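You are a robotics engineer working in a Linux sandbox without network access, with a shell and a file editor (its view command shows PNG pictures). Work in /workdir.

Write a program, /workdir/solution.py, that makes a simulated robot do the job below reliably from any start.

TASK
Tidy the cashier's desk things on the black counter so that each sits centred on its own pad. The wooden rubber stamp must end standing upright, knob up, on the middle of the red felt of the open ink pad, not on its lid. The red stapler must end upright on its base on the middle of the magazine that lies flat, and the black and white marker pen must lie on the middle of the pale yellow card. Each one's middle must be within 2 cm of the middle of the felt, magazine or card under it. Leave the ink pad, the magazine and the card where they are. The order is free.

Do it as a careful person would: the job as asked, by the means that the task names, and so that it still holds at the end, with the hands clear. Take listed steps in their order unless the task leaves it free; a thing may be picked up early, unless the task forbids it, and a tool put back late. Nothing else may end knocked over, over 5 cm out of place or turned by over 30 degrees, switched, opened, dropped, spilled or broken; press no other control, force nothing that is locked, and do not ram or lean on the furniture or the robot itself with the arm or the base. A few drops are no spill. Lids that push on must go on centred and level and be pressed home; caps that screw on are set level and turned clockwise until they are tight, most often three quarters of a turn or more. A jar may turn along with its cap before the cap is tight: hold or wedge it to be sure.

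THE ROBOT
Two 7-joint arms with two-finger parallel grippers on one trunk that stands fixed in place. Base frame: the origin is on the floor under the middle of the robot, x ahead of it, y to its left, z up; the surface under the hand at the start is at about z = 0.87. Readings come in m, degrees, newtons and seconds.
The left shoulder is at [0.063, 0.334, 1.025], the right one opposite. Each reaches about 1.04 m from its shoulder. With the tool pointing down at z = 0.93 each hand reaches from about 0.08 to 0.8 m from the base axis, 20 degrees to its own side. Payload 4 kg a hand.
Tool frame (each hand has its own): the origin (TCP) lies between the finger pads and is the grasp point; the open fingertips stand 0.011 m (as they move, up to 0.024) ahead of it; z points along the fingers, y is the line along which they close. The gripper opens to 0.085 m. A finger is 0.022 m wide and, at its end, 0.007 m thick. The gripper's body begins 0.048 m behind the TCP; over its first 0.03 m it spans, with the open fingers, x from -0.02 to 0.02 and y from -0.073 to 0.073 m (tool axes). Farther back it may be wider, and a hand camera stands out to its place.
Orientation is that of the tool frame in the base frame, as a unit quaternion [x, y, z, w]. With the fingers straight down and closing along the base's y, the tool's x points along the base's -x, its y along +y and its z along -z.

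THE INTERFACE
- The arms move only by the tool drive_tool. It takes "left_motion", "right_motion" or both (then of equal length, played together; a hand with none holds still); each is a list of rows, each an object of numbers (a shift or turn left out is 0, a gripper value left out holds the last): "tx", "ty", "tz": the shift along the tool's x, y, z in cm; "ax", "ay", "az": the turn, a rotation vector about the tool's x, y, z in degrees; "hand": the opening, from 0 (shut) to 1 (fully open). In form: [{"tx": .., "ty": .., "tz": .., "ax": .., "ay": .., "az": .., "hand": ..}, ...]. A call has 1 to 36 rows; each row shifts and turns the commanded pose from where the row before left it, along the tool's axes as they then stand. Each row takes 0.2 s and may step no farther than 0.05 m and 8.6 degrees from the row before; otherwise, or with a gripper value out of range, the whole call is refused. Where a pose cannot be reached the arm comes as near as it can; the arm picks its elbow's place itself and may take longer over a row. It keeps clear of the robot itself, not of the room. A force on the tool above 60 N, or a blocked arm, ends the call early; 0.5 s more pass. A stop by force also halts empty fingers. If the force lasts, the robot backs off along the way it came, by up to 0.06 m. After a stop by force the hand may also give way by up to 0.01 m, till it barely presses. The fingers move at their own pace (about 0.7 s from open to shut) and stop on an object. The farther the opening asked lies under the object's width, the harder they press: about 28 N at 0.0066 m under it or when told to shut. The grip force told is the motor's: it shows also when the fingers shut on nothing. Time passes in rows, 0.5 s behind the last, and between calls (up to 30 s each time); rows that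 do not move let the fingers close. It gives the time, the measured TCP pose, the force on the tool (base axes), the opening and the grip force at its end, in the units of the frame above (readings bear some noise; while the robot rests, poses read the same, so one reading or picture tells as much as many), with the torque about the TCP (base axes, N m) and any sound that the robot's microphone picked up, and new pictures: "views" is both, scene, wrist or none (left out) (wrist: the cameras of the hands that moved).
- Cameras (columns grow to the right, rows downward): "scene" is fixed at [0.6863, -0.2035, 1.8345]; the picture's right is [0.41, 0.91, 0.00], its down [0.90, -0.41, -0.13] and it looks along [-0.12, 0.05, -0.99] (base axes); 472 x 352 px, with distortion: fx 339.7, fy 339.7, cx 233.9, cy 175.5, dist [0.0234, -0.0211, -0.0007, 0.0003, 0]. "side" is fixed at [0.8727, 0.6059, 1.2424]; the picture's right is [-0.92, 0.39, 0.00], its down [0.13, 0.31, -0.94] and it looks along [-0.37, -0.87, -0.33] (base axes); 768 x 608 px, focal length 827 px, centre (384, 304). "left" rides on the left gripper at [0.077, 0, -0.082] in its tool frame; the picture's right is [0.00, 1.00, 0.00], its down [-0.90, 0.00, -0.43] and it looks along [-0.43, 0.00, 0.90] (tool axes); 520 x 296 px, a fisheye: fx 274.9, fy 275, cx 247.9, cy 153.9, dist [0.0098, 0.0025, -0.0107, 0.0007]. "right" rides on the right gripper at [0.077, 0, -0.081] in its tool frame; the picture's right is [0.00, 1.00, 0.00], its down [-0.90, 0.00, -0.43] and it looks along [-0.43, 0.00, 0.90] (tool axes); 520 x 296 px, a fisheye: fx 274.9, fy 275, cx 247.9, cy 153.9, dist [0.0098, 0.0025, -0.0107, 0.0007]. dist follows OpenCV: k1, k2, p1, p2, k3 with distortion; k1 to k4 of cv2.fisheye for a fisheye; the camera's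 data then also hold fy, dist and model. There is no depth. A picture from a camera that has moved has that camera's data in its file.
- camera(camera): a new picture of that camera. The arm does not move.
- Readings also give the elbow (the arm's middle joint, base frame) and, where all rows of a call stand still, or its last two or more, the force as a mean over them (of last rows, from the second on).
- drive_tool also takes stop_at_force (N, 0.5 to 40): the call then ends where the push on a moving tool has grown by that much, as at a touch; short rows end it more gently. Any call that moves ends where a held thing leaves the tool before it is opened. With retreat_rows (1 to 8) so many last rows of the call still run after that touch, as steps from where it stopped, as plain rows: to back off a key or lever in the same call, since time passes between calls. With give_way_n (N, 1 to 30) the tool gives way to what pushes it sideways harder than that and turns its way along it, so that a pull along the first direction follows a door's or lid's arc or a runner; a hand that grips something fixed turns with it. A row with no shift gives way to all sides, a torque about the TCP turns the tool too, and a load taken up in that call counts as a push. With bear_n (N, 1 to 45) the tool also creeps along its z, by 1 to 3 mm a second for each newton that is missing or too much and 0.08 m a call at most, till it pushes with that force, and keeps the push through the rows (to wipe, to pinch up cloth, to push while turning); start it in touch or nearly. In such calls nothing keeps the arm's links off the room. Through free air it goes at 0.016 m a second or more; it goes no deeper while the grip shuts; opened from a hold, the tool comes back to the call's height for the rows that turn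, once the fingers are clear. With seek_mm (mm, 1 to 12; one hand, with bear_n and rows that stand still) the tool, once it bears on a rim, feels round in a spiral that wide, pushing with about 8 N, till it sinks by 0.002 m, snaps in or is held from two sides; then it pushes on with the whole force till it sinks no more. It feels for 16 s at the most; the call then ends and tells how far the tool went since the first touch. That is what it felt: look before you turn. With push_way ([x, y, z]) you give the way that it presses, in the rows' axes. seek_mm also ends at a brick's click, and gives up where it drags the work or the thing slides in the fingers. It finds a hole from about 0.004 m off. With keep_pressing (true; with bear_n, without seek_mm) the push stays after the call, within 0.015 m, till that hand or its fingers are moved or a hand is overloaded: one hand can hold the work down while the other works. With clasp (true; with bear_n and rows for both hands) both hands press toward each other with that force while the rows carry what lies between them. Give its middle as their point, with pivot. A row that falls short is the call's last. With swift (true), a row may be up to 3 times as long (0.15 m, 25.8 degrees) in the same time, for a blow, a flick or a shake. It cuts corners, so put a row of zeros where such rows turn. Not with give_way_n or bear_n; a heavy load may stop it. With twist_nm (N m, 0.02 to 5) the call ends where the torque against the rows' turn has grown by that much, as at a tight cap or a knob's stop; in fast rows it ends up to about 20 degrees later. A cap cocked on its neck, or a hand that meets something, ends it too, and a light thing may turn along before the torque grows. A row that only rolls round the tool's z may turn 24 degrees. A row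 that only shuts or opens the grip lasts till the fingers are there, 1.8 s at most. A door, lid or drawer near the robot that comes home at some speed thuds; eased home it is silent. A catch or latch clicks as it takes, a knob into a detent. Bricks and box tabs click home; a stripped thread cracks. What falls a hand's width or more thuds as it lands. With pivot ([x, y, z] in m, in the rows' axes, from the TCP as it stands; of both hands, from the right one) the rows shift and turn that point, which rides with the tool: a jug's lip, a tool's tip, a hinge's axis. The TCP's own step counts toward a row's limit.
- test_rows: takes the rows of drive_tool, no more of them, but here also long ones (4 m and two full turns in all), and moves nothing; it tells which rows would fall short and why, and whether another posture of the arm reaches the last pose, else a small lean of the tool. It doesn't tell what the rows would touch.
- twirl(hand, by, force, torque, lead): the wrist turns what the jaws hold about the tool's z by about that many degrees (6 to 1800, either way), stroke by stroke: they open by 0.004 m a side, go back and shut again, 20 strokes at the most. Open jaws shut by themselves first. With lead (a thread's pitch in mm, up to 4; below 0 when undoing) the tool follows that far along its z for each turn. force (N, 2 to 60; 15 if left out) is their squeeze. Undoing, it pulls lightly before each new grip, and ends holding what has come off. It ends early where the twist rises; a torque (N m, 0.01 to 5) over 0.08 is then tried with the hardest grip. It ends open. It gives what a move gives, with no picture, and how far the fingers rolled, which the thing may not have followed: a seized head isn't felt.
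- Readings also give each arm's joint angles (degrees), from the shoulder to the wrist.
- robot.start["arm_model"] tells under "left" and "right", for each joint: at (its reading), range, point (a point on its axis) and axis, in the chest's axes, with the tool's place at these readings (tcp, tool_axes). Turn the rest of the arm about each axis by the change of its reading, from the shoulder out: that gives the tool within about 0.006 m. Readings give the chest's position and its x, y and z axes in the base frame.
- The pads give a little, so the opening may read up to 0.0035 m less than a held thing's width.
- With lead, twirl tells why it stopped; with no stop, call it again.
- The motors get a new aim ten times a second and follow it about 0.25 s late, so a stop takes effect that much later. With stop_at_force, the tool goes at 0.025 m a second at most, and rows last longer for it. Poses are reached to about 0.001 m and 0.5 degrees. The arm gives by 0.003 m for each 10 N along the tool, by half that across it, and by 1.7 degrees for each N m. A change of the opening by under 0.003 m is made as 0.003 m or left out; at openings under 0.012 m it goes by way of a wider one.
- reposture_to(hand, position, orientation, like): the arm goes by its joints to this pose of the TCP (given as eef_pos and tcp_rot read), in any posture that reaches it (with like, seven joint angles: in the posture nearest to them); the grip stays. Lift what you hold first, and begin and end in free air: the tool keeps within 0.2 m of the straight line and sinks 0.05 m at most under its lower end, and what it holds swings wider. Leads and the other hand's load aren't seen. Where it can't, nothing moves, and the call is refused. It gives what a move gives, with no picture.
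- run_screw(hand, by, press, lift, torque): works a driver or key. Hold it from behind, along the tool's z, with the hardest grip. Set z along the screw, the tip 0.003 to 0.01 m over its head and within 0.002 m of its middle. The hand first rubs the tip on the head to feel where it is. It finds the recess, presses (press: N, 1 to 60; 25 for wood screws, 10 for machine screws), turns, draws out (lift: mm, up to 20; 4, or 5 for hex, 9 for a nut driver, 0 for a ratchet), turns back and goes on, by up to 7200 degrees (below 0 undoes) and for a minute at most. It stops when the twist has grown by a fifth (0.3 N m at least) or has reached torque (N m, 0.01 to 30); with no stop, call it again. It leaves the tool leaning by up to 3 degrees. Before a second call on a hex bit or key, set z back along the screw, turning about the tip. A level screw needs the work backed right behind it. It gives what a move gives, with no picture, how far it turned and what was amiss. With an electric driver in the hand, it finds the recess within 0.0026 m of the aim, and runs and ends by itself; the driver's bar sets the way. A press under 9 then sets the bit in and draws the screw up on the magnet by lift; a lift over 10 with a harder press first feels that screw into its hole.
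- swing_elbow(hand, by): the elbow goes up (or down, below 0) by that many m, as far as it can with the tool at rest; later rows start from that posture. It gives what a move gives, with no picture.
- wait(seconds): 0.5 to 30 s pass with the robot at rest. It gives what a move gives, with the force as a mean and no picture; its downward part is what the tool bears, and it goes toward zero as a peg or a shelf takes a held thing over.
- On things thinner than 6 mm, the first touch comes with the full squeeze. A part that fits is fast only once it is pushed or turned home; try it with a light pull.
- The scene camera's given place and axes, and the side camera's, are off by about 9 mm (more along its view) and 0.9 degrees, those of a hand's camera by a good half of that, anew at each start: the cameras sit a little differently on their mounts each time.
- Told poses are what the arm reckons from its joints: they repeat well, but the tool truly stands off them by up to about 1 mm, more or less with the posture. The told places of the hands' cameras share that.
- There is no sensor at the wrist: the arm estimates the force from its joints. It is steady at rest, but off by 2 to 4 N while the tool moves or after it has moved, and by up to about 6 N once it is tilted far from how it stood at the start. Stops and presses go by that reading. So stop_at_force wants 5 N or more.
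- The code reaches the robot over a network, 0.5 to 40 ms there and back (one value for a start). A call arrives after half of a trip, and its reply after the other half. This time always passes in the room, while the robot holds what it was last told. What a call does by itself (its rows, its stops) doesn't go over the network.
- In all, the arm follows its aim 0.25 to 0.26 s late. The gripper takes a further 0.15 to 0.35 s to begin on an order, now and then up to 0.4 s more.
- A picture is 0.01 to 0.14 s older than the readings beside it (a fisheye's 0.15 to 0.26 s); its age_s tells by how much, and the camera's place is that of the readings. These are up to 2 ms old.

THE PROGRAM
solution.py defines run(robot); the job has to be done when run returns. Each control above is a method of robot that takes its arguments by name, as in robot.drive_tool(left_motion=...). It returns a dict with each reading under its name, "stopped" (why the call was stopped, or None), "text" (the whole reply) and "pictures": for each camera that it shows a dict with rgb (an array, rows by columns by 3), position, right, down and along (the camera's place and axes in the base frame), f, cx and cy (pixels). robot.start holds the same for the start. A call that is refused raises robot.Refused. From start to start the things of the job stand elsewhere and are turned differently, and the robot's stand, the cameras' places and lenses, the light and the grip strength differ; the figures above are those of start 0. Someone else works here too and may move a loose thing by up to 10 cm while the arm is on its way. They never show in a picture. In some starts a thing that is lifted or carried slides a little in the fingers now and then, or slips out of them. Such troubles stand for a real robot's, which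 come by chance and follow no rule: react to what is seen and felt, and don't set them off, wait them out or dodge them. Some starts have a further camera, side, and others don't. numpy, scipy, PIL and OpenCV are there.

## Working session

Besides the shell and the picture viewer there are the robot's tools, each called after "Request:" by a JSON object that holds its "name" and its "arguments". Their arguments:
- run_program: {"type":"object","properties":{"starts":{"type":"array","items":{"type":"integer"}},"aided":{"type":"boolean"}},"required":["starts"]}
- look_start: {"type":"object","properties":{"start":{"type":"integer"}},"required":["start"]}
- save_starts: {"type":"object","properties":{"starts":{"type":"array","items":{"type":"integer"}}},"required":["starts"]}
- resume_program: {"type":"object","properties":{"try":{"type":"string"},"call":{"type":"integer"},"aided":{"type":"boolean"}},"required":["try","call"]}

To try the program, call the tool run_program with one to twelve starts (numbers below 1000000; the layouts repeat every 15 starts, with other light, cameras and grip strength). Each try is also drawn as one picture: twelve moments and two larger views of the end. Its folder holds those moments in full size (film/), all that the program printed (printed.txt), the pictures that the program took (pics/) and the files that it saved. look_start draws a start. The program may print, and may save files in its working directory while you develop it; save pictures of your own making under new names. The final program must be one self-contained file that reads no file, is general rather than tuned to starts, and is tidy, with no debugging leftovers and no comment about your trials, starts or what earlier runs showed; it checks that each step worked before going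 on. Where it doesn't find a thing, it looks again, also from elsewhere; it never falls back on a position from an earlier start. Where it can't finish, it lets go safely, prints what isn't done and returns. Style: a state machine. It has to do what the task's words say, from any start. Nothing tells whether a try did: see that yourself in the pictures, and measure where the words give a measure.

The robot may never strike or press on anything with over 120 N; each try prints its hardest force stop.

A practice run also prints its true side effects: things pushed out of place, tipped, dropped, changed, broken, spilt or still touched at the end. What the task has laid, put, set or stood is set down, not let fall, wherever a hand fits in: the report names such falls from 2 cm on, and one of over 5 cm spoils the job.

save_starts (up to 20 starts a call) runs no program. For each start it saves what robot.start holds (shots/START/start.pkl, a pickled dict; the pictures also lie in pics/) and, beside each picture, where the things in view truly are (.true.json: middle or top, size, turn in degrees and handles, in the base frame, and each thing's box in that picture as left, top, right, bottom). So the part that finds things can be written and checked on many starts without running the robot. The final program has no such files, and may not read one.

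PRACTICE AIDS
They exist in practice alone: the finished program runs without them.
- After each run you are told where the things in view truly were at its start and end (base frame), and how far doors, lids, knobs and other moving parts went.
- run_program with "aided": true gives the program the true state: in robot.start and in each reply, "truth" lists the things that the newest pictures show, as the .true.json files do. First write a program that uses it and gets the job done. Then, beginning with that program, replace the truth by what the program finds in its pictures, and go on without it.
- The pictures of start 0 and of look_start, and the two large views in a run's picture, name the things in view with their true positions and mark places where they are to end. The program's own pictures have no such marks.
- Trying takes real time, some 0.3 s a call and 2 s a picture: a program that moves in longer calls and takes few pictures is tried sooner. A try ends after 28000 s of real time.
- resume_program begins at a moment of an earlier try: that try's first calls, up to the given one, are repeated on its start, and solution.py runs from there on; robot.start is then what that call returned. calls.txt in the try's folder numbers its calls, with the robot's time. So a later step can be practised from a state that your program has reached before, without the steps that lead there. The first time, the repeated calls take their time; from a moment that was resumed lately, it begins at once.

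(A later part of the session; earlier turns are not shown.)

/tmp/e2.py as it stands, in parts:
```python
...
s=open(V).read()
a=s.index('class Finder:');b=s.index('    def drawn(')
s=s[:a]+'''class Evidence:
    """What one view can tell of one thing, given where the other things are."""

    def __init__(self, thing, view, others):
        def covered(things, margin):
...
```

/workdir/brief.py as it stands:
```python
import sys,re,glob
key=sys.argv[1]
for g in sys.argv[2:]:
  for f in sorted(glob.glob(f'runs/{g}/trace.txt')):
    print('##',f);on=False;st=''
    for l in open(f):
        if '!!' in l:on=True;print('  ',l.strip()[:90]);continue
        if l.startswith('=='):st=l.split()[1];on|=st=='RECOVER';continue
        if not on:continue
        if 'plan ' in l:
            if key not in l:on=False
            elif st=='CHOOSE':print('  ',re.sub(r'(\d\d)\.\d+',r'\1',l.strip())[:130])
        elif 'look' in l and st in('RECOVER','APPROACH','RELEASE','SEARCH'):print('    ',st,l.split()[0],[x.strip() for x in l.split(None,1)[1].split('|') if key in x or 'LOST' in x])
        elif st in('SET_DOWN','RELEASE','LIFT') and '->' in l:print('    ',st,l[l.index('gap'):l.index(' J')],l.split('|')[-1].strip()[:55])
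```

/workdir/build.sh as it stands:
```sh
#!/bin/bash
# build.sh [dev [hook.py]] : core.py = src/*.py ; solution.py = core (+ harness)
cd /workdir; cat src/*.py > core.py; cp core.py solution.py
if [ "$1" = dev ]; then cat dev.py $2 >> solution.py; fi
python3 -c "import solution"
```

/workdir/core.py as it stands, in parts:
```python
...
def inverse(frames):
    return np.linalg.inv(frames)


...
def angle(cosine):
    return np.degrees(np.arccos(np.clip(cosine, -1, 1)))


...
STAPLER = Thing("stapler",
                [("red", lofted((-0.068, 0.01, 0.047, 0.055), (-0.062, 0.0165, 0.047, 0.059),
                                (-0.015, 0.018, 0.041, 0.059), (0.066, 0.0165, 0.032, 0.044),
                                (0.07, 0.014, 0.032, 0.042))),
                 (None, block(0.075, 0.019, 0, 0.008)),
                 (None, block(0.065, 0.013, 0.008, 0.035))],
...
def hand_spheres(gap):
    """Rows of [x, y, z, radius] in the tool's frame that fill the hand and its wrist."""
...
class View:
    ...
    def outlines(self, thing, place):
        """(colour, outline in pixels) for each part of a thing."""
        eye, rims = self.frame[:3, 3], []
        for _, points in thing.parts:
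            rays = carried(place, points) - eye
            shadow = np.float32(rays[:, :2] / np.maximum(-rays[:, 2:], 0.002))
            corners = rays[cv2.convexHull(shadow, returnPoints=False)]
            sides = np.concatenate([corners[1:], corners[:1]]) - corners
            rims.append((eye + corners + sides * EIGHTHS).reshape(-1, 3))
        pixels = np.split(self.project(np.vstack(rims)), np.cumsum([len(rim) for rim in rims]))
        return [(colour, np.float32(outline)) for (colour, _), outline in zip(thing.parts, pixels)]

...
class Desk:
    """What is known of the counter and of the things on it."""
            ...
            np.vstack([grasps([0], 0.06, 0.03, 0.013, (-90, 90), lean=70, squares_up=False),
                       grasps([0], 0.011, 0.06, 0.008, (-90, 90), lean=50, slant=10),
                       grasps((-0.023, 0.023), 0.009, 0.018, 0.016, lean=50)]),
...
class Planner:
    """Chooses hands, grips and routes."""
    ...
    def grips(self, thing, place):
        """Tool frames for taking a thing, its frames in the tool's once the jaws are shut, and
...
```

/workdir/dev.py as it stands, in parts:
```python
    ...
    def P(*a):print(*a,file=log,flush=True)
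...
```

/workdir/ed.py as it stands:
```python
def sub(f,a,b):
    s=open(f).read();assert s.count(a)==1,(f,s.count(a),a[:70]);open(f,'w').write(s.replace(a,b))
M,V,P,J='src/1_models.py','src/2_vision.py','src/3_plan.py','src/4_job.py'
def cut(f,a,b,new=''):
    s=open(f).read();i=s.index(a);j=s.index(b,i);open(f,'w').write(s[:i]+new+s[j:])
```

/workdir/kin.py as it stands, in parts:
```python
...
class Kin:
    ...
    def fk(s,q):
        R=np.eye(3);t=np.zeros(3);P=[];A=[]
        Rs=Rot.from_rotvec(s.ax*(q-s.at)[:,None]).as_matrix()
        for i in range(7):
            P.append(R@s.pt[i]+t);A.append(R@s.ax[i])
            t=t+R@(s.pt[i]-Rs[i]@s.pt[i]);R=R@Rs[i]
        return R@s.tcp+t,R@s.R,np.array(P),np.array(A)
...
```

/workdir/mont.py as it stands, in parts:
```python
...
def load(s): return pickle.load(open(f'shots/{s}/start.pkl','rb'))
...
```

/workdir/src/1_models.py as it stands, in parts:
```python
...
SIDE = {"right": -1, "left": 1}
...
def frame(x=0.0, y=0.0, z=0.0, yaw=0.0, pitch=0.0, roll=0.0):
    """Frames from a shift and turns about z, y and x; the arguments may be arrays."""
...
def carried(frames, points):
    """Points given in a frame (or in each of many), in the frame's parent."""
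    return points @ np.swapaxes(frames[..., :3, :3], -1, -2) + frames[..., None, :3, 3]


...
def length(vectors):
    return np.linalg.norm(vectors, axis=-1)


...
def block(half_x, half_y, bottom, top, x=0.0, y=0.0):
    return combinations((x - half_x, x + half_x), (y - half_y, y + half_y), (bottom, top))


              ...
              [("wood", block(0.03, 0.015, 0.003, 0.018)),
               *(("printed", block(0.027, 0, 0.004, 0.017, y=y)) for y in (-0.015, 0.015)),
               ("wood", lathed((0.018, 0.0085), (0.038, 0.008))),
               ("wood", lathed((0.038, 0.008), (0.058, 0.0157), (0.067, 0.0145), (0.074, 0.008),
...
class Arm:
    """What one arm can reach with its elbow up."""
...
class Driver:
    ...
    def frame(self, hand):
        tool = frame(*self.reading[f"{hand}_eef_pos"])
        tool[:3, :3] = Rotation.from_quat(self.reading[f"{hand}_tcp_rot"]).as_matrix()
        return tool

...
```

View /workdir/tmp/a.png

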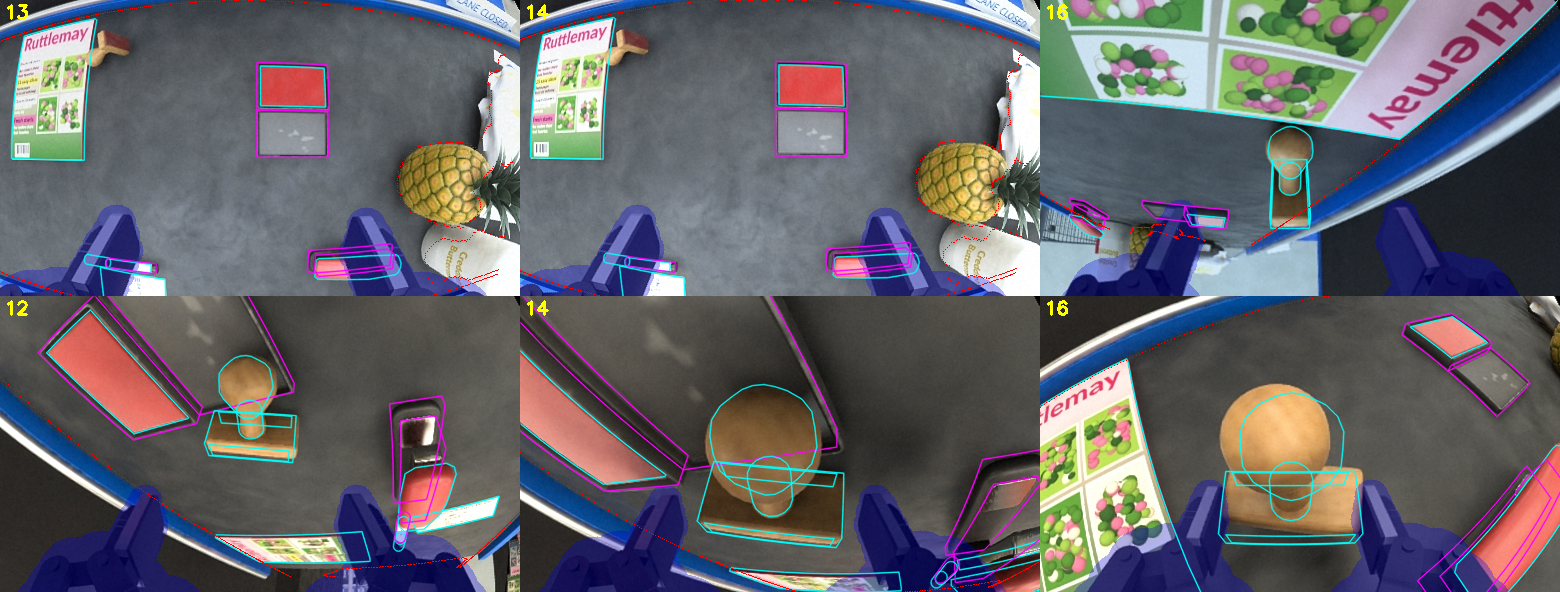

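```bash
cd /workdir && python3 - <<'E'
from ed import *
sub(P,'lean=50, slant=10),','lean=50, slant=10, squares_up=False),')
sub(M,'''               *(("printed", block(0.027, 0, 0.004, 0.017, y=y)) for y in (-0.015, 0.015)),
''','''               ("printed", block(0.028, 0.013, 0, 0.003)),
               *(("printed", block(0.027, 0, 0.004, 0.017, y=y)) for y in (-0.015, 0.015)),
''')
sub(V,'''        """(colour, outline in pixels) for each part of a thing."""
        eye, rims = self.frame[:3, 3], []
        for _, points in thing.parts:
            rays = carried(place, points) - eye
''','''        """(colour, outline in pixels) for each part of a thing, the farthest first."""
        eye, rims = self.frame[:3, 3], []
        parts = sorted(((colour, carried(place, points) - eye) for colour, points in thing.parts),
                       key=lambda part: -length(part[1].mean(axis=0)))
        for _, rays in parts:
''')
sub(V,'zip(thing.parts, pixels)]','zip(parts, pixels)]')
E
(echo; echo "_TARGET=STAPLER"; cat hook_topple.py) > tmp/h.py; ./build.sh dev tmp/h.py; time python3 ev.py track '013*' '012*'
```

```text
stamp    n 436 lost 3 wrong 0 e [1.6 3.5 6.6] yaw [ 1.  3. 16.] q [0.81 0.88 0.9  0.95]
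stapler  n 447 lost 0 wrong 1 e [1.1 2.5 6.1] yaw [  0.   1. 179.] q [0.82 0.94 0.95 0.98]
marker   n 449 lost 15 wrong 5 e [1.6 4.7 8. ] yaw [1. 3. 8.] q [0.75 0.8  0.85 0.95]
card     n 490 lost 2 wrong 0 e [0.8 2.1 2.5] yaw [0. 1. 1.] q [0.71 0.92 0.97 1.  ]
magazine n 490 lost 0 wrong 0 e [1.6 2.9 3.5] yaw [0. 0. 1.] q [0.9  0.97 0.98 0.99]
ink pad  n 490 lost 1 wrong 0 e [ 1.7  3.1 10.2] yaw [0. 1. 1.] q [0.67 0.92 0.96 1.  ]
cpu [0.203 2.425]
012_start101 11 marker [7.99 0.16 0.85 0.77 0.  ]
012_start101 19 marker [299.04 158.85   0.82   0.13   0.  ]
012_start101 20 marker [299.04 158.85   0.84   0.06   0.  ]
012_start101 21 marker [299.04 158.85   0.61   0.13   0.  ]
012_start101 22 marker [299.04 158.85   0.66   0.13   0.  ]
012_start101 23 marker [299.04 158.85   0.82   0.13   0.  ]
012_start102 13 stapler [ 27.85 146.96   0.67   0.4    0.  ]
012_start103 12 marker [nan nan  0.  0.  0.]
012_start103 13 marker [nan nan  0.  0.  0.]
012_start104 16 stapler [  6.13 178.76   0.96   0.94   0.  ]
012_start108 11 stamp [nan nan  0.  0.  0.]
013_start122 14 ink pad [10.17  0.48  0.89  1.    0.  ]
013_start122 15 ink pad [7.17 0.14 0.96 1.   0.  ]
013_start122 20 stapler [  2.89 178.05   0.94   0.68   0.  ]
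013_start123 10 stamp [nan nan  0.  0.  0.]
013_start123 22 stapler [  4.67 175.2    0.97   1.     0.  ]
013_start124 6 marker [nan nan  0.  0.  0.]
013_start124 6 card [nan nan  0.  0.  0.]
013_start124 7 marker [nan nan  0.  0.  0.]
013_start124 7 card [nan nan  0.  0.  0.]
013_start124 8 marker [nan nan  0.  0.  0.]
013_start124 9 marker [nan nan  0.  0.  0.]
013_start124 10 marker [nan nan  0.  0.  0.]
013_start124 11 marker [nan nan  0.  0.  0.]
013_start124 12 marker [nan nan  0.  0.  0.]
013_start124 13 marker [nan nan  0.  0.  0.]
013_start124 19 ink pad [nan nan  0.  0.  0.]
013_start125 25 marker [nan nan  0.  0.  0.]
013_start126 10 stamp [nan nan  0.  0.  0.]
013_start126 10 stapler [  1.29 177.06   0.99   1.     0.  ]
real	1m39.903s
user	3m14.742s
sys	0m0.516s
```

Request:
{"name": "run_program", "arguments": {"starts": [128,129,130,131,132], "aided": true}}

```text
start 128: the program ran to its end; ended at 255 s after 107 calls; force stops 0; side effects: none; picture: runs/014_start128/film.png
truly, at the start (base frame, m): rubber stamp middle [0.752, -0.314, 0.909], turned 90.0 degrees; ink pad top [0.716, -0.42, 0.884], turned 90.0 degrees; stapler middle [0.646, -0.267, 0.886], turned 90.0 degrees; ruttlemay magazine middle [0.73, 0.03, 0.873], turned 90.0 degrees; marker pen middle [0.542, -0.065, 0.879], turned 90.0 degrees; rain check card middle [0.413, 0.041, 0.87], turned -104.0 degrees; stapler arm middle [0.646, -0.265, 0.911], turned to -0.0 degrees (shut 0.0, open 9.0); lid middle [0.445, -0.715, 1.123], turned -170.0 degrees
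truly, at the end (base frame, m): rubber stamp middle [0.719, -0.421, 0.923], turned 90.0 degrees; ink pad top [0.716, -0.42, 0.884], turned 90.0 degrees; stapler middle [0.734, 0.03, 0.893], turned 180.0 degrees; ruttlemay magazine middle [0.73, 0.03, 0.873], turned 90.0 degrees; marker pen middle [0.416, 0.045, 0.879], turned 75.0 degrees; rain check card middle [0.413, 0.041, 0.87], turned -104.0 degrees; ink pad middle [0.68, -0.42, 0.878], turned 90.0 degrees; stapler arm middle [0.732, 0.03, 0.918], turned to -0.0 degrees (shut 0.0, open 9.0)
truly, parts that move: stapler arm turns from 0 (shut) to 9 (open) degrees: -0 at the start, -0 to -0 on the way, -0 at the end
GRIP: stopped in row 10 (right hand): the force on the tool changed by as much as was asked; the commanded pose now lies on the row's line, as far along as the tool got
CARRY: practice: toppled
done: the stamp is 3 mm from the middle of the ink pad
done: the stapler is 1 mm from the middle of the magazine
done: the marker is 0 mm from the middle of the card

start 129: the program ran to its end; ended at 251 s after 108 calls; force stops 0; side effects: none; picture: runs/014_start129/film.png
truly, at the start (base frame, m): rubber stamp middle [0.831, -0.246, 0.909], turned 90.0 degrees; ink pad top [0.716, -0.32, 0.884], turned 90.0 degrees; stapler middle [0.66, -0.138, 0.886], turned 90.0 degrees; ruttlemay magazine middle [0.73, 0.13, 0.873], turned 90.0 degrees; marker pen middle [0.565, -0.31, 0.879], turned 90.0 degrees; rain check card middle [0.445, -0.038, 0.87], turned 37.0 degrees; lid middle [0.445, -0.615, 1.123], turned -170.0 degrees; buttermilk bottle middle [0.445, -0.615, 0.999], turned -170.0 degrees; pineapple middle [0.57, -0.55, 1.005], turned 90.0 degrees; ink pad middle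 [0.68, -0.32, 0.878], turned 90.0 degrees; stapler arm middle [0.66, -0.136, 0.911], turned to -0.0 degrees (shut 0.0, open 9.0)
truly, at the end (base frame, m): rubber stamp middle [0.716, -0.319, 0.923], turned 88.0 degrees; ink pad top [0.716, -0.32, 0.884], turned 90.0 degrees; stapler middle [0.732, 0.131, 0.893], turned -149.0 degrees; ruttlemay magazine middle [0.731, 0.131, 0.873], turned 90.0 degrees; marker pen middle [0.446, -0.038, 0.879], turned 37.0 degrees; rain check card middle [0.445, -0.038, 0.87], turned 37.0 degrees; ink pad middle [0.68, -0.32, 0.878], turned 90.0 degrees; pineapple middle [0.57, -0.55, 1.005], turned 90.0 degrees; lid middle [0.445, -0.615, 1.123], turned -170.0 degrees; buttermilk bottle middle [0.445, -0.615, 0.999], turned -170.0 degrees
truly, parts that move: stapler arm turns from 0 (shut) to 9 (open) degrees: -0 at the start, -0 to -0 on the way, -0 at the end
CARRY: practice: toppled
GRIP: the stapler is no longer where it was
done: the stamp is 2 mm from the middle of the ink pad
done: the stapler is 0 mm from the middle of the magazine
done: the marker is 2 mm from the middle of the card

start 130: the program ran to its end; ended at 163 s after 69 calls; force stops 0; side effects: stapler tipped; picture: runs/014_start130/film.png
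truly, at the start (base frame, m): rubber stamp middle [0.849, -0.296, 0.909], turned 90.0 degrees; ink pad top [0.716, -0.32, 0.884], turned 90.0 degrees; stapler middle [0.373, -0.17, 0.886], turned 90.0 degrees; ruttlemay magazine middle [0.73, 0.13, 0.873], turned 90.0 degrees; marker pen middle [0.742, -0.178, 0.879], turned 90.0 degrees; rain check card middle [0.4, 0.013, 0.87], turned 175.0 degrees; stapler arm middle [0.373, -0.169, 0.911], turned to -0.0 degrees (shut 0.0, open 9.0); lid middle [0.445, -0.615, 1.123], turned -170.0 degrees; ink pad middle [0.68, -0.32, 0.878], turned 90.0 degrees; pineapple middle [0.57, -0.55, 1.005], turned 90.0 degrees; buttermilk bottle middle [0.445, -0.615, 0.999], turned -170.0 degrees
truly, at the end (base frame, m): rubber stamp middle [0.716, -0.319, 0.923], turned 87.0 degrees; ink pad top [0.716, -0.32, 0.884], turned 90.0 degrees; stapler middle [0.498, 0.005, 0.889], turned -96.0 degrees; ruttlemay magazine middle [0.73, 0.13, 0.873], turned 90.0 degrees; marker pen middle [0.742, -0.178, 0.879], turned 90.0 degrees; rain check card middle [0.4, 0.013, 0.87], turned 175.0 degrees; stapler arm middle [0.473, 0.006, 0.888], turned to -0.0 degrees (shut 0.0, open 9.0); lid middle [0.445, -0.615, 1.123], turned -170.0 degrees; buttermilk bottle middle [0.445, -0.615, 0.999], turned -170.0 degrees; pineapple middle [0.57, -0.55, 1.005], turned 90.0 degrees; ink pad middle [0.68, -0.32, 0.878], turned 90.0 degrees
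truly, parts that move: stapler arm turns from 0 (shut) to 9 (open) degrees: -0 at the start, -0 to -0 on the way, -0 at the end
CARRY: practice: toppled
RECOVER: there is no clear way for the left hand
RECOVER: there is no clear way for the left hand
RECOVER: there is no clear way for the left hand
RECOVER: there is no clear way for the left hand
RECOVER: there is no clear way for the left hand
RECOVER: there is no clear way for the left hand
RECOVER: there is no clear way for the left hand
RECOVER: there is no clear way for the left hand
RECOVER: there is no clear way for the left hand
RECOVER: there is no clear way for the left hand
RECOVER: there is no clear way for the left hand
RECOVER: there is no clear way for the left hand
RECOVER: there is no clear way for the left hand
RECOVER: there is no clear way for the left hand
ABORT: there is no clear way for the left hand
done: the stamp is 0 mm from the middle of the ink pad
NOT done: the stapler is not seen resting properly on the middle of the magazine
NOT done: the marker is not seen resting properly on the middle of the card

start 131: the program ran to its end; ended at 274 s after 115 calls; force stops 0; side effects: none; picture: runs/014_start131/film.png
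truly, at the start (base frame, m): rubber stamp middle [0.793, -0.151, 0.909], turned 90.0 degrees; ink pad top [0.716, -0.32, 0.884], turned 90.0 degrees; stapler middle [0.546, -0.374, 0.886], turned 90.0 degrees; ruttlemay magazine middle [0.73, 0.13, 0.873], turned 90.0 degrees; marker pen middle [0.611, -0.051, 0.879], turned 90.0 degrees; rain check card middle [0.394, -0.267, 0.87], turned -5.0 degrees; stapler arm middle [0.546, -0.372, 0.911], turned to -0.0 degrees (shut 0.0, open 9.0); lid middle [0.445, -0.615, 1.123], turned -170.0 degrees; buttermilk bottle middle [0.445, -0.615, 0.999], turned -170.0 degrees; pineapple middle [0.57, -0.55, 1.005], turned 90.0 degrees; ink pad middle [0.68, -0.32, 0.878], turned 90.0 degrees
truly, at the end (base frame, m): rubber stamp middle [0.718, -0.32, 0.923], turned 92.0 degrees; ink pad top [0.716, -0.32, 0.884], turned 90.0 degrees; stapler middle [0.731, 0.132, 0.893], turned -180.0 degrees; ruttlemay magazine middle [0.73, 0.13, 0.873], turned 90.0 degrees; marker pen middle [0.393, -0.268, 0.879], turned 161.0 degrees; rain check card middle [0.394, -0.267, 0.87], turned -5.0 degrees; stapler arm middle [0.73, 0.132, 0.918], turned to -0.0 degrees (shut 0.0, open 9.0); ink pad middle [0.68, -0.32, 0.878], turned 90.0 degrees
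truly, parts that move: stapler arm turns from 0 (shut) to 9 (open) degrees: -0 at the start, -0 to -0 on the way, -0 at the end
CARRY: practice: toppled
done: the stamp is 1 mm from the middle of the ink pad
done: the stapler is 1 mm from the middle of the magazine
done: the marker is 2 mm from the middle of the card

start 132: the program ran to its end; ended at 932 s after 393 calls; force stops 0; side effects: stapler tipped; pressed on cart c with the arm or base; picture: runs/014_start132/film.png
truly, at the start (base frame, m): rubber stamp middle [0.79, -0.139, 0.909], turned 90.0 degrees; ink pad top [0.716, -0.37, 0.884], turned 90.0 degrees; stapler middle [0.534, -0.435, 0.886], turned 90.0 degrees; ruttlemay magazine middle [0.73, 0.08, 0.873], turned 90.0 degrees; marker pen middle [0.631, -0.134, 0.879], turned 90.0 degrees; rain check card middle [0.398, -0.238, 0.87], turned 98.0 degrees; stapler arm middle [0.534, -0.434, 0.911], turned to -0.0 degrees (shut 0.0, open 9.0); lid middle [0.445, -0.665, 1.123], turned -170.0 degrees; pineapple middle [0.57, -0.6, 1.005], turned 90.0 degrees; buttermilk bottle middle [0.445, -0.665, 0.999], turned -170.0 degrees; ink pad middle [0.68, -0.37, 0.878], turned 90.0 degrees
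truly, at the end (base frame, m): rubber stamp middle [0.717, -0.369, 0.923], turned 89.0 degrees; ink pad top [0.716, -0.37, 0.884], turned 90.0 degrees; stapler middle [0.497, -0.044, 0.889], turned -175.0 degrees; ruttlemay magazine middle [0.73, 0.08, 0.873], turned 90.0 degrees; marker pen middle [0.631, -0.134, 0.879], turned 90.0 degrees; rain check card middle [0.398, -0.238, 0.87], turned 98.0 degrees; ink pad middle [0.68, -0.37, 0.878], turned 90.0 degrees; stapler arm middle [0.493, -0.019, 0.888], turned to -0.0 degrees (shut 0.0, open 9.0); pineapple middle [0.57, -0.6, 1.005], turned 90.0 degrees; lid middle [0.445, -0.665, 1.123], turned -170.0 degrees
truly, parts that move: stapler arm turns from 0 (shut) to 9 (open) degrees: -0 at the start, -0 to -0 on the way, -0 at the end
CARRY: practice: toppled
GRIP: the stapler is no longer where it was
CARRY: stopped in row 12 (right hand): the arm was blocked; the commanded pose is now the measured one
CARRY: stopped in row 13 (right hand): the arm was blocked (upper arm on something outside); the commanded pose is now the measured one
CARRY: stopped in row 12 (right hand): the arm was blocked (upper arm on something outside); the commanded pose is now the measured one
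CARRY: stopped in row 13 (right hand): the arm was blocked (upper arm on something outside); the commanded pose is now the measured one
CARRY: stopped in row 12 (right hand): the arm was blocked (upper arm on something outside); the commanded pose is now the measured one
CARRY: stopped in row 14 (right hand): the arm was blocked (upper arm on something outside); the commanded pose is now the measured one
CARRY: stopped in row 12 (right hand): the arm was blocked (upper arm on something outside); the commanded pose is now the measured one
CARRY: stopped in row 12 (right hand): the arm was blocked (upper arm on something outside); the commanded pose is now the measured one
CARRY: stopped in row 14 (right hand): the arm was blocked (upper arm on something outside); the commanded pose is now the measured one
CARRY: stopped in row 15 (right hand): the arm was blocked (upper arm on something outside); the commanded pose is now the measured one
CARRY: stopped in row 13 (right hand): the arm was blocked (upper arm on something outside); the commanded pose is now the measured one
CARRY: stopped in row 12 (right hand): the arm was blocked (upper arm on something outside); the commanded pose is now the measured one
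CARRY: stopped in row 13 (right hand): the arm was blocked (upper arm on something outside); the commanded pose is now the measured one
done: the stamp is 2 mm from the middle of the ink pad
NOT done: the stapler is not seen resting properly on the middle of the magazine
NOT done: the marker is not seen resting properly on the middle of the card
```

```bash
cd /workdir && grep -B7 -A6 -m1 '== RECOVER' runs/014_start130/trace.txt | cut -c1-165; echo; n=$(grep -n -m1 'blocked' runs/014_start132/trace.txt | cut -d: -f1); sed -n "$((n-16)),$((n+12))p" runs/014_start132/trace.txt | grep -v look| cut -c1-165; grep -m3 -B1 "no longer" runs/014_start1{29,32}/trace.txt | cut -c1-200; cat kin.py
```

```text
== LIFT t=121.5
   l 5 -> 0.3736 -0.1475 0.9618 -91 -8 -0 gap 0.0352 F -0.2 0.9 -3.6 J 31 42 -45 73 27 69 16 | [0.373, -0.17, 0.922] y90.0 t0 foot 0.906 
   look15 stamp e3,-1,3 q91 s46 | marke e-1,-1,-0 q84 s75 | card e1,2,-0 q99 s100 | magaz e2,2,0 q100 s100 | ink p e3,-1,-0 q100 s50
   l 54 -> 0.4845 -0.0124 0.9231 -272 -4 -56 gap 0.0352 F 0.8 0.0 -2.9 J 37 41 -39 117 100 72 133 | [0.52, 0.004, 0.901] y-99.0 t55 foot 0.875 
   l 4 -> 0.4843 -0.0124 0.9230 -272 -4 -56 gap 0.0600 F 0.5 -0.2 -1.4 J 37 41 -39 116 100 72 133 | [0.514, 0.004, 0.894] y-99.0 t61 foot 0.869 
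   l 4 -> 0.4356 -0.0141 0.9973 -273 -4 -56 gap 0.0600 F 1.9 0.2 -1.9 J 38 31 -46 116 88 74 142 | [0.498, 0.005, 0.889] y-96.0 t91 foot 0.87 
   l 4 -> 0.4358 -0.0140 0.9971 -273 -4 -56 gap 0.0000 F 1.9 0.3 -1.8 J 38 31 -46 116 88 74 142 | [0.498, 0.005, 0.889] y-96.0 t91 foot 0.87 
== RECOVER t=141.5
   l 3 -> 0.4358 -0.0140 0.9971 -273 -4 -56 gap 0.0000 F 1.9 0.2 -1.8 J 38 31 -46 116 88 74 142 | [0.498, 0.005, 0.889] y-96.0 t91 foot 0.87 
   l 4 -> 0.4358 -0.0140 0.9971 -273 -4 -56 gap 0.0140 F 1.9 0.3 -1.8 J 38 31 -46 116 88 74 142 | [0.498, 0.005, 0.889] y-96.0 t91 foot 0.87 
   l 3 -> 0.4163 -0.0141 1.0105 -273 -4 -56 gap 0.0140 F 2.1 0.3 -1.0 J 39 29 -47 116 85 76 142 | [0.498, 0.005, 0.889] y-96.0 t91 foot 0.87 
   !! Setback('there is no clear way for the left hand')
== RECOVER t=145.4
   l 3 -> 0.4166 -0.0140 1.0101 -273 -4 -56 gap 0.0140 F 2.1 0.3 -1.1 J 39 29 -47 116 85 76 142 | [0.498, 0.005, 0.889] y-96.0 t91 foot 0.87 

   plan stapler right pick 0.395 0.026 0.909 -10.015 0.000 -0.000 gap 0.071 set 0.440 -0.089 0.910 -0.000 0.000 65.000 cost 3.59 stop True cpu 2.2
== APPROACH t=275.2
   r 13 -> 0.3946 0.0239 0.9890 -10 -0 -0 gap 0.0853 F -3.5 0.7 0.8 J 20 34 -45 81 24 75 -76 | [0.455, 0.009, 0.889] y169.0 t91 foot 0.869 
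   plan stapler right pick 0.396 0.024 0.909 -10.530 0.000 -0.000 gap 0.071 set 0.440 -0.089 0.910 -0.000 0.000 65.000 cost 3.11 stop True cpu 2.6
== GRIP t=282.3
   r 4 -> 0.3946 0.0239 0.9888 -10 -0 -0 gap 0.0713 F -3.5 0.8 0.6 J 20 34 -45 81 24 75 -76 | [0.455, 0.009, 0.889] y169.0 t91 foot 0.869 
   r 8 -> 0.3956 0.0239 0.9591 -10 -0 -0 gap 0.0713 F -2.1 -0.2 2.9 J 21 35 -43 84 25 71 -78 | [0.455, 0.009, 0.889] y169.0 t91 foot 0.869 
   r 12 -> 0.3955 0.0248 0.9075 -11 0 0 gap 0.0713 F -2.3 -0.2 1.7 J 21 39 -42 89 28 63 -80 | [0.455, 0.009, 0.889] y169.0 t91 foot 0.869 
   r 4 -> 0.3956 0.0249 0.9084 -11 0 0 gap 0.0468 F -2.3 0.8 0.2 J 21 39 -42 89 28 63 -80 | [0.456, 0.007, 0.889] y170.0 t91 foot 0.869 
== LIFT t=296.7
   r 5 -> 0.3955 0.0242 0.9440 -10 0 0 gap 0.0468 F -1.9 0.6 -1.2 J 20 36 -43 86 26 68 -78 | [0.455, 0.006, 0.919] y170.0 t90 foot 0.893 
== CARRY t=299.4
   r 12 -> 0.4373 -0.0855 0.9440 -1 -0 62 gap 0.0465 F -2.6 2.6 -0.6 J -49 70 -82 118 19 24 -23 | [0.5, -0.066, 0.925] y-174.0 t29 foot 0.898 stopped in row 12 (righ
   !! Setback('stopped in row 12 (right hand): the arm was blocked; the commanded pose is now the measured one')
== RECOVER t=302.7
   r 3 -> 0.4375 -0.0855 0.9445 -1 -0 62 gap 0.0465 F -2.0 2.7 -0.3 J -49 70 -82 118 19 25 -23 | [0.5, -0.066, 0.926] y-174.0 t29 foot 0.899 
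   r 18 -> 0.4379 -0.0849 0.9130 -1 -1 62 gap 0.0465 F -2.9 3.5 0.0 J -48 73 -78 119 21 22 -21 | [0.5, -0.065, 0.895] y-175.0 t29 foot 0.869 stopped in row 17 (right
   r 2 -> 0.4380 -0.0849 0.9179 -1 -1 62 gap 0.0465 F -3.1 0.9 -0.6 J -48 72 -78 119 20 22 -21 | [0.5, -0.066, 0.9] y-175.0 t30 foot 0.873 
   r 7 -> 0.4367 -0.0856 0.9112 -1 -1 62 gap 0.0465 F -3.2 0.7 2.1 J -48 74 -78 120 21 21 -20 | [0.499, -0.067, 0.894] y-175.0 t29 foot 0.869 stopped in row 6 (right
   r 4 -> 0.4381 -0.0847 0.9113 -1 -0 62 gap 0.0608 F -1.8 3.9 2.1 J -48 73 -78 119 20 22 -21 | [0.492, -0.043, 0.889] y-170.0 t91 foot 0.869 
   r 7 -> 0.4362 -0.1553 0.9490 -1 -0 61 gap 0.0608 F -3.3 2.3 0.4 J -59 72 -84 116 17 36 -18 | [0.492, -0.043, 0.889] y-170.0 t91 foot 0.869 
   r 17 -> 0.5806 -0.2520 1.1998 -0 -25 0 gap 0.0608 F -3.3 0.8 1.4 J -32 24 -73 69 37 81 -33 | [0.492, -0.043, 0.889] y-170.0 t91 foot 0.869 
   r 4 -> 0.5805 -0.2523 1.1997 -0 -25 0 gap 0.0849 F -3.0 1.3 1.0 J -32 24 -73 69 37 81 -33 | [0.492, -0.043, 0.889] y-170.0 t91 foot 0.869 
== CHOOSE t=320.9
runs/014_start129/trace.txt-   look19 stamp e-2,-6,3 q92 s46 | stapl e-2,-2,-1 q100 s70 | marke e-1,-1,-1 q98 s74 | card e-0,-0,0 q0 s0 | magaz e0,-0,0 q100 s100 | ink p e0,-0,-0 q99 s49
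runs/014_start129/trace.txt:   !! Setback('the stapler is no longer where it was')
--
runs/014_start132/trace.txt-   look33 stamp e-0,-3,-2 q90 s47 | stapl LOST | marke e-2,-1,-0 q93 s77 | card e0,-0,-0 q100 s12 | magaz e1,0,-0 q100 s83 | ink p e1,0,-0 q99 s48
runs/014_start132/trace.txt:   !! Setback('the stapler is no longer where it was')
import numpy as np
from scipy.spatial.transform import Rotation as Rot
class Kin:
    def __init__(s,start,h):
        m=start['arm_model'][h]; C=np.array(start['chest axes']).T; c=np.array(start['chest position'])
        s.at=np.radians(m['at']); s.lim=np.radians(m['range']); s.pt=np.array(m['point'])@C.T+c; s.ax=np.array(m['axis'])@C.T
        s.ax/=np.linalg.norm(s.ax,axis=1)[:,None]
        s.tcp=C@m['tcp']+c; s.R=C@np.array(m['tool_axes']).T
    def fk(s,q):
        R=np.eye(3);t=np.zeros(3);P=[];A=[]
        Rs=Rot.from_rotvec(s.ax*(q-s.at)[:,None]).as_matrix()
        for i in range(7):
            P.append(R@s.pt[i]+t);A.append(R@s.ax[i])
            t=t+R@(s.pt[i]-Rs[i]@s.pt[i]);R=R@Rs[i]
        return R@s.tcp+t,R@s.R,np.array(P),np.array(A)
    def ik(s,p,R,q,n=100,lim=False):
        q=q.copy()
        for _ in range(n):
            p0,R0,P,A=s.fk(q)
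            e=np.r_[p-p0,.3*Rot.from_matrix(R@R0.T).as_rotvec()]
            J=np.vstack([np.cross(A,p0-P).T,.3*A.T]);J[:,2]=0
            d=J.T@np.linalg.solve(J@J.T+1e-4*np.eye(6),e)
            q+=d*min(1,.3/max(abs(d).max(),1e-9))
            if lim:q=np.clip(q,*s.lim.T)
            if np.linalg.norm(e)<1e-4:break
        return q,np.linalg.norm(e)
def down(yaw): return Rot.from_euler('z',yaw,degrees=True).as_matrix()@np.diag([-1.,1,-1])
if __name__=='__main__':
    from mont import load
    np.set_printoptions(precision=3,suppress=True,linewidth=150)
    for st in (0,1):
      d=load(st)
      for h,sg in(('left',1),('right',-1)):
        k=Kin(d,h); p,R,P,A=k.fk(np.zeros(7))
        if st==0: print(h,p,R.round(2).tolist());print(np.c_[P,A])
        for yaw in (-90,0,90,180):
            q,e=k.ik(np.array([.55,sg*.334,1.0]),down(yaw),np.radians([0,20,0,70,0,90,0.]));print(h,yaw,np.degrees(q).round(),round(e,4))
```

View /workdir/runs/014_start132/film.png

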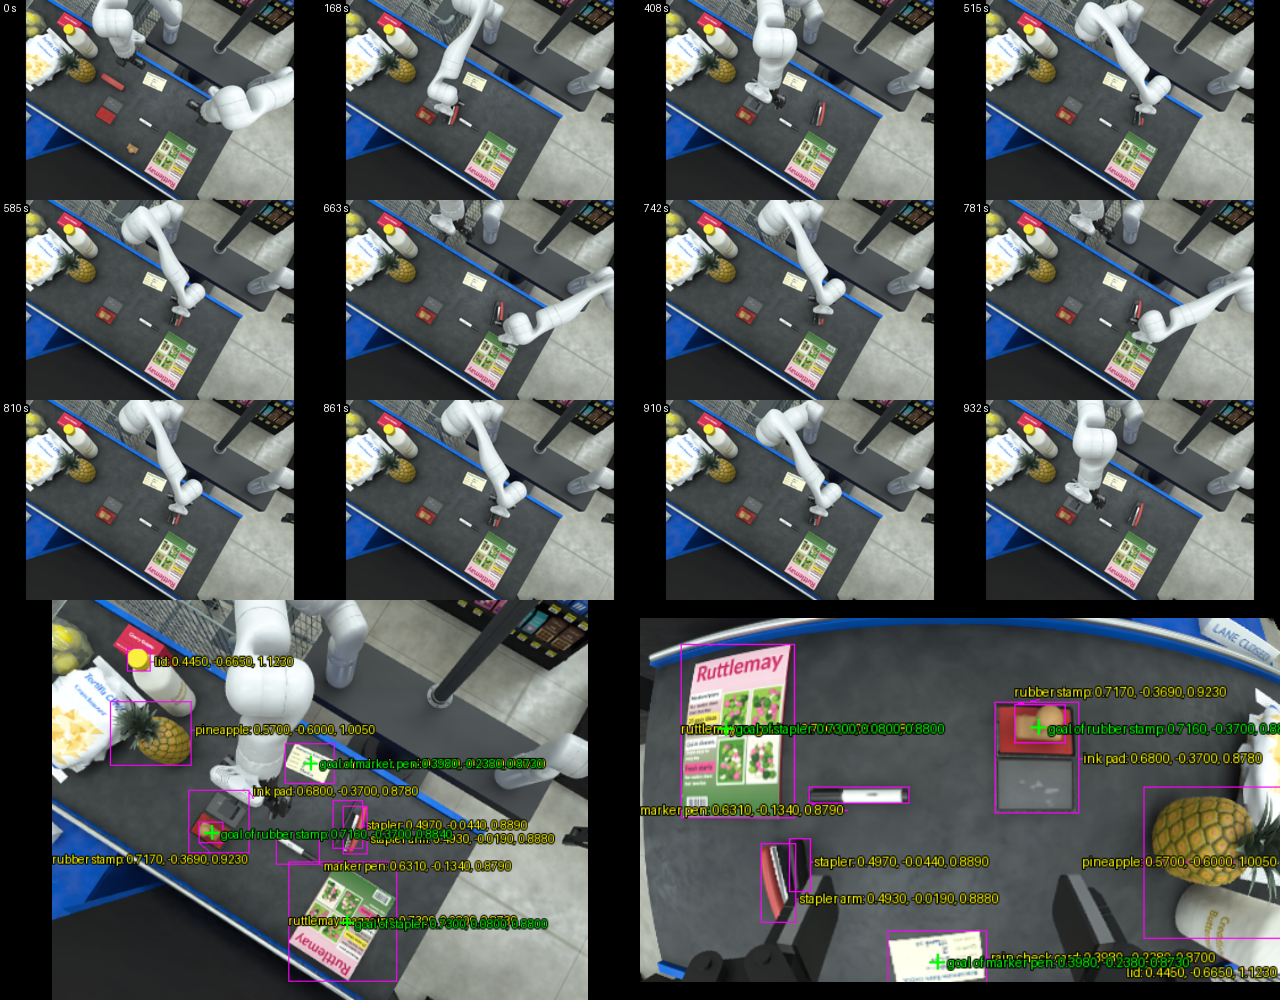

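```bash
cd /workdir && cat > elb.py <<'E'
from rp import *
from kin import Kin
import glob,re
for g in sys.argv[1:]:
  for d in sorted(glob.glob('runs/'+g)):
    L=pickle.load(open(d+'/log.pkl','rb'));K={h[0]:Kin(L['start'],h) for h in SIDE};A={h[0]:Arm(h,L['start']) for h in SIDE};E={'l':[],'r':[]}
    for l in list(open(d+'/trace.txt'))[9:]:
        m=re.match(r'\s+([lr]) \d+ ->.* J ((-?\d+ ){7})',l)
        if m:
            h=m[1];p,R,P,_=K[h].fk(np.radians(np.array(m[2].split(),float)));a=A[h];w=P[5]-a.shoulder;s=length(w)
            top=a.shoulder[2]+a.upper_arm*np.sin(np.arcsin(w[2]/s)+np.arccos(np.clip((s*s+a.upper_arm**2-a.forearm**2)/(2*s*a.upper_arm),-1,1)))
            E[h].append([*P[3],top-P[3][2],'blocked' in l])
    print(d[5:],*[f"{h} low {min(E[h],key=lambda e:e[2])[:3]+np.zeros(3)} maxdef {max(e[3] for e in E[h]):.2f}" for h in E],[np.round(e[:3],2).tolist() for e in E['r'] if e[4]][:2])
E
python3 elb.py '012*' '013*' '014*'; grep -h -A4 "== SET_DOWN" runs/014*/trace.txt | grep -E " t(1[0-9]|2[0-9]|3[0-9]|9.) " | sed 's/ J .*|/ |/' | cut -c1-140 | head -14
```

```text
012_start100 l low [0.385 0.273 1.286] maxdef 0.03 r low [ 0.385 -0.243  1.278] maxdef 0.02 []
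012_start101 l low [0.291 0.15  1.327] maxdef 0.01 r low [ 0.348 -0.135  1.261] maxdef 0.02 []
012_start102 l low [0.291 0.15  1.327] maxdef 0.01 r low [ 0.368 -0.159  1.255] maxdef 0.02 []
012_start103 l low [0.425 0.227 1.207] maxdef 0.05 r low [ 0.361 -0.249  1.307] maxdef 0.03 []
012_start104 l low [0.288 0.146 1.327] maxdef 0.01 r low [ 0.345 -0.13   1.261] maxdef 0.02 []
012_start105 l low [0.364 0.148 1.251] maxdef 0.03 r low [ 0.391 -0.347  1.284] maxdef 0.02 []
012_start106 l low [0.288 0.146 1.327] maxdef 0.01 r low [ 0.417 -0.26   1.236] maxdef 0.02 []
012_start107 l low [0.288 0.146 1.326] maxdef 0.01 r low [ 0.4   -0.238  1.255] maxdef 0.02 []
012_start108 l low [0.294 0.154 1.327] maxdef 0.01 r low [ 0.368 -0.158  1.255] maxdef 0.03 []
012_start109 l low [0.361 0.258 1.31 ] maxdef 0.06 r low [ 0.411 -0.312  1.256] maxdef 0.03 []
012_start110 l low [0.37  0.159 1.252] maxdef 0.03 r low [ 0.359 -0.149  1.259] maxdef 0.02 []
012_start111 l low [0.374 0.157 1.246] maxdef 0.03 r low [ 0.376 -0.426  1.286] maxdef 0.03 []
013_start120 l low [0.377 0.155 1.239] maxdef 0.03 r low [ 0.37  -0.136  1.233] maxdef 0.03 []
013_start121 l low [0.282 0.138 1.326] maxdef 0.00 r low [ 0.416 -0.253  1.236] maxdef 0.03 []
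013_start122 l low [0.294 0.154 1.327] maxdef 0.01 r low [ 0.394 -0.188  1.239] maxdef 0.03 []
013_start123 l low [0.279 0.134 1.326] maxdef 0.01 r low [ 0.388 -0.184  1.244] maxdef 0.05 []
013_start124 l low [0.479 0.371 1.031] maxdef 0.13 r low [ 0.353 -0.064  1.168] maxdef 0.05 []
013_start125 l low [0.371 0.152 1.245] maxdef 0.03 r low [ 0.373 -0.084  1.16 ] maxdef 0.04 []
013_start126 l low [0.368 0.153 1.251] maxdef 0.02 r low [ 0.176 -0.012  1.275] maxdef 0.02 []
013_start127 l low [0.279 0.134 1.326] maxdef 0.01 r low [ 0.323 -0.056  1.207] maxdef 0.05 []
014_start128 l low [0.304 0.093 1.272] maxdef 0.01 r low [ 0.331 -0.545  1.264] maxdef 0.08 []
014_start129 l low [0.386 0.198 1.256] maxdef 0.05 r low [ 0.416 -0.31   1.248] maxdef 0.03 []
014_start130 l low [0.288 0.146 1.327] maxdef 0.03 r low [ 0.391 -0.312  1.284] maxdef 0.01 []
014_start131 l low [0.396 0.258 1.268] maxdef 0.01 r low [ 0.325 -0.054  1.201] maxdef 0.06 []
014_start132 l low [0.291 0.15  1.327] maxdef 0.01 r low [ 0.334 -0.63   1.133] maxdef 0.25 [[0.31, -0.63, 1.17], [0.32, -0.64, 1.14]]
   r 17 -> 0.4404 -0.0900 0.9090 -0 0 65 gap 0.0467 F -4.3 2.4 -2.3 | [0.501, -0.074, 0.894] y180.0 t27 foot 0.871 
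   r 4 -> 0.4395 -0.0870 0.9124 0 0 65 gap 0.0597 F -2.0 4.1 8.2 | [0.501, -0.074, 0.892] y-180.0 t26 foot 0.87 
   r 17 -> 0.4404 -0.0894 0.9104 0 -1 65 gap 0.0468 F -4.2 1.5 4.9 | [0.502, -0.069, 0.894] y-175.0 t26 foot 0.869 
   r 4 -> 0.4407 -0.0866 0.9125 -0 -0 65 gap 0.0589 F -0.8 5.2 13.0 | [0.494, -0.043, 0.889] y-168.0 t91 foot 0.869 
   r 7 -> 0.4402 -0.1624 0.9430 -0 -0 65 gap 0.0608 F -2.5 1.9 2.8 | [0.494, -0.043, 0.889] y-168.0 t91 foot 0.869 
   r 17 -> 0.4403 -0.0889 0.9157 -0 -1 65 gap 0.0465 F -2.7 0.2 0.8 | [0.502, -0.063, 0.897] y-170.0 t26 foot 0.869 stopped in row 16 (right
   r 2 -> 0.4404 -0.0888 0.9193 -0 -0 65 gap 0.0465 F -4.3 2.2 0.6 | [0.502, -0.063, 0.9] y-170.0 t26 foot 0.871 
   r 6 -> 0.4395 -0.0884 0.9125 0 -1 66 gap 0.0465 F -2.4 2.7 2.7 | [0.502, -0.064, 0.895] y-171.0 t25 foot 0.869 stopped in row 6 (right ha
```

```bash
cd /workdir && cat > q.py <<'E'
from core import *
k=Desk();P=Planner(k,None);rest=STAPLER.rests[1];pl=frame(.5,0,.87)@rest
picks,holds,costs,w=P.grips(STAPLER,pl);i=np.argmin(costs)
for lean in(25,22,20,18,15):
    g=frame(.5,0,.87)@frame(z=.012,roll=lean*rest[2,1]);t=g@inverse(holds[i]);s=hand_spheres(.061);h=carried(t,s[:,:3])[:,2]-s[:,3]-.87
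    print(lean,angle(-t[2,2]).round(),h.min().round(4),s[h.argmin()],h[:18].min().round(4))
E
python3 q.py; grep -h -A4 "== SET_DOWN" runs/014_start1{28,29,31}/trace.txt | sed 's/ J .*|/ |/' | cut -c1-120 | grep -E "gap 0.04[5-7]|gap 0.06|gap 0.059" | head; python3 brief.py stapl '014_start1[23][891]' | grep -E "##|RECOVER|plan"
```

```text
25 65.0 -0.0017 [-0.007      -0.035       0.01382353  0.0045    ] 0.0618
22 68.0 -0.003 [-0.008      -0.0465     -0.03267647  0.012     ] 0.0627
20 70.0 -0.005 [-0.008      -0.0465     -0.03267647  0.012     ] 0.0632
18 72.0 -0.007 [-0.008      -0.0465     -0.03267647  0.012     ] 0.0636
15 75.0 -0.0117 [-0.008   -0.05715 -0.066    0.012  ] 0.0642
   r 4 -> 0.7136 -0.4218 0.9567 -1 -10 -0 gap 0.0452 F 1.6 0.6 -1.0 | [0.719, -0.421, 0.923] y90.0 t0 foot 0.884 
   r 5 -> 0.7041 -0.4213 1.0076 -1 -10 -0 gap 0.0452 F -0.8 0.6 -0.8 | [0.719, -0.421, 0.923] y90.0 t0 foot 0.884 
   r 4 -> 0.7113 -0.3198 0.9568 -0 -20 0 gap 0.0451 F 0.8 -0.8 1.5 | [0.716, -0.319, 0.923] y88.0 t0 foot 0.884 
   r 5 -> 0.6923 -0.3192 1.0097 -0 -20 0 gap 0.0451 F 2.5 -1.0 0.1 | [0.716, -0.319, 0.923] y88.0 t0 foot 0.884 
   r 4 -> 0.7154 -0.3216 0.9568 15 -20 -0 gap 0.0452 F -1.5 0.4 1.5 | [0.718, -0.32, 0.923] y92.0 t0 foot 0.884 
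   r 5 -> 0.6956 -0.3268 1.0101 15 -20 -0 gap 0.0452 F -0.7 -0.6 -0.2 | [0.718, -0.32, 0.923] y92.0 t0 foot 0.884 
   r 17 -> 0.4404 -0.0900 0.9090 -0 0 65 gap 0.0467 F -4.3 2.4 -2.3 | [0.501, -0.074, 0.894] y180.0 t27 foot 0.871 
   r 4 -> 0.4395 -0.0870 0.9124 0 0 65 gap 0.0597 F -2.0 4.1 8.2 | [0.501, -0.074, 0.892] y-180.0 t26 foot 0.87 
   r 7 -> 0.4399 -0.1623 0.9423 0 0 65 gap 0.0609 F -3.9 0.8 0.4 | [0.502, -0.088, 0.886] y-177.0 t0 foot 0.87 
## runs/014_start128/trace.txt
     RECOVER look14 ['stapl e-1,-2,0 q98 s100']
   plan stapler right pick 0.619 -0.274 0.925 -82 -24 -0.000 gap 0.062 set 0.724 0.031 0.932 -0.711 -24 -0.000 cost 1.51 stop False c
     RECOVER look19 ['stapl e-1,0,-1 q97 s100']
   plan stapler left pick 0.632 -0.110 0.925 11 -24 -0.000 gap 0.062 set 0.724 0.031 0.932 -0.711 -24 -0.000 cost 1.34 stop False cpu
## runs/014_start129/trace.txt
     RECOVER look16 ['stapl e-1,-1,0 q100 s100']
   plan stapler left pick 0.638 -0.072 0.925 -2.958 -16 -0.000 gap 0.062 set 0.723 0.130 0.932 0.217 -16 -0.000 cost 0.91 stop False 
     RECOVER look20 ['stapl e-2,-2,-1 q99 s100']
   plan stapler right pick 0.695 -0.135 0.925 6.042 -24 -0.000 gap 0.062 set 0.708 0.117 0.932 30 -24 -0.000 cost 2.09 stop False cpu
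## runs/014_start131/trace.txt
     RECOVER look16 ['stapl e-0,0,1 q97 s100 TIP90 true91']
   plan stapler right pick 0.595 -0.162 0.909 -14 0.000 -0.000 gap 0.071 set 0.440 -0.089 0.910 0.000 0.000 65 cost 4.50 stop True cp
   plan stapler left pick 0.499 -0.089 0.926 4.149 -8.000 -0.000 gap 0.062 set 0.726 0.132 0.933 0.179 -8.000 -0.000 cost 0.78 stop F
```

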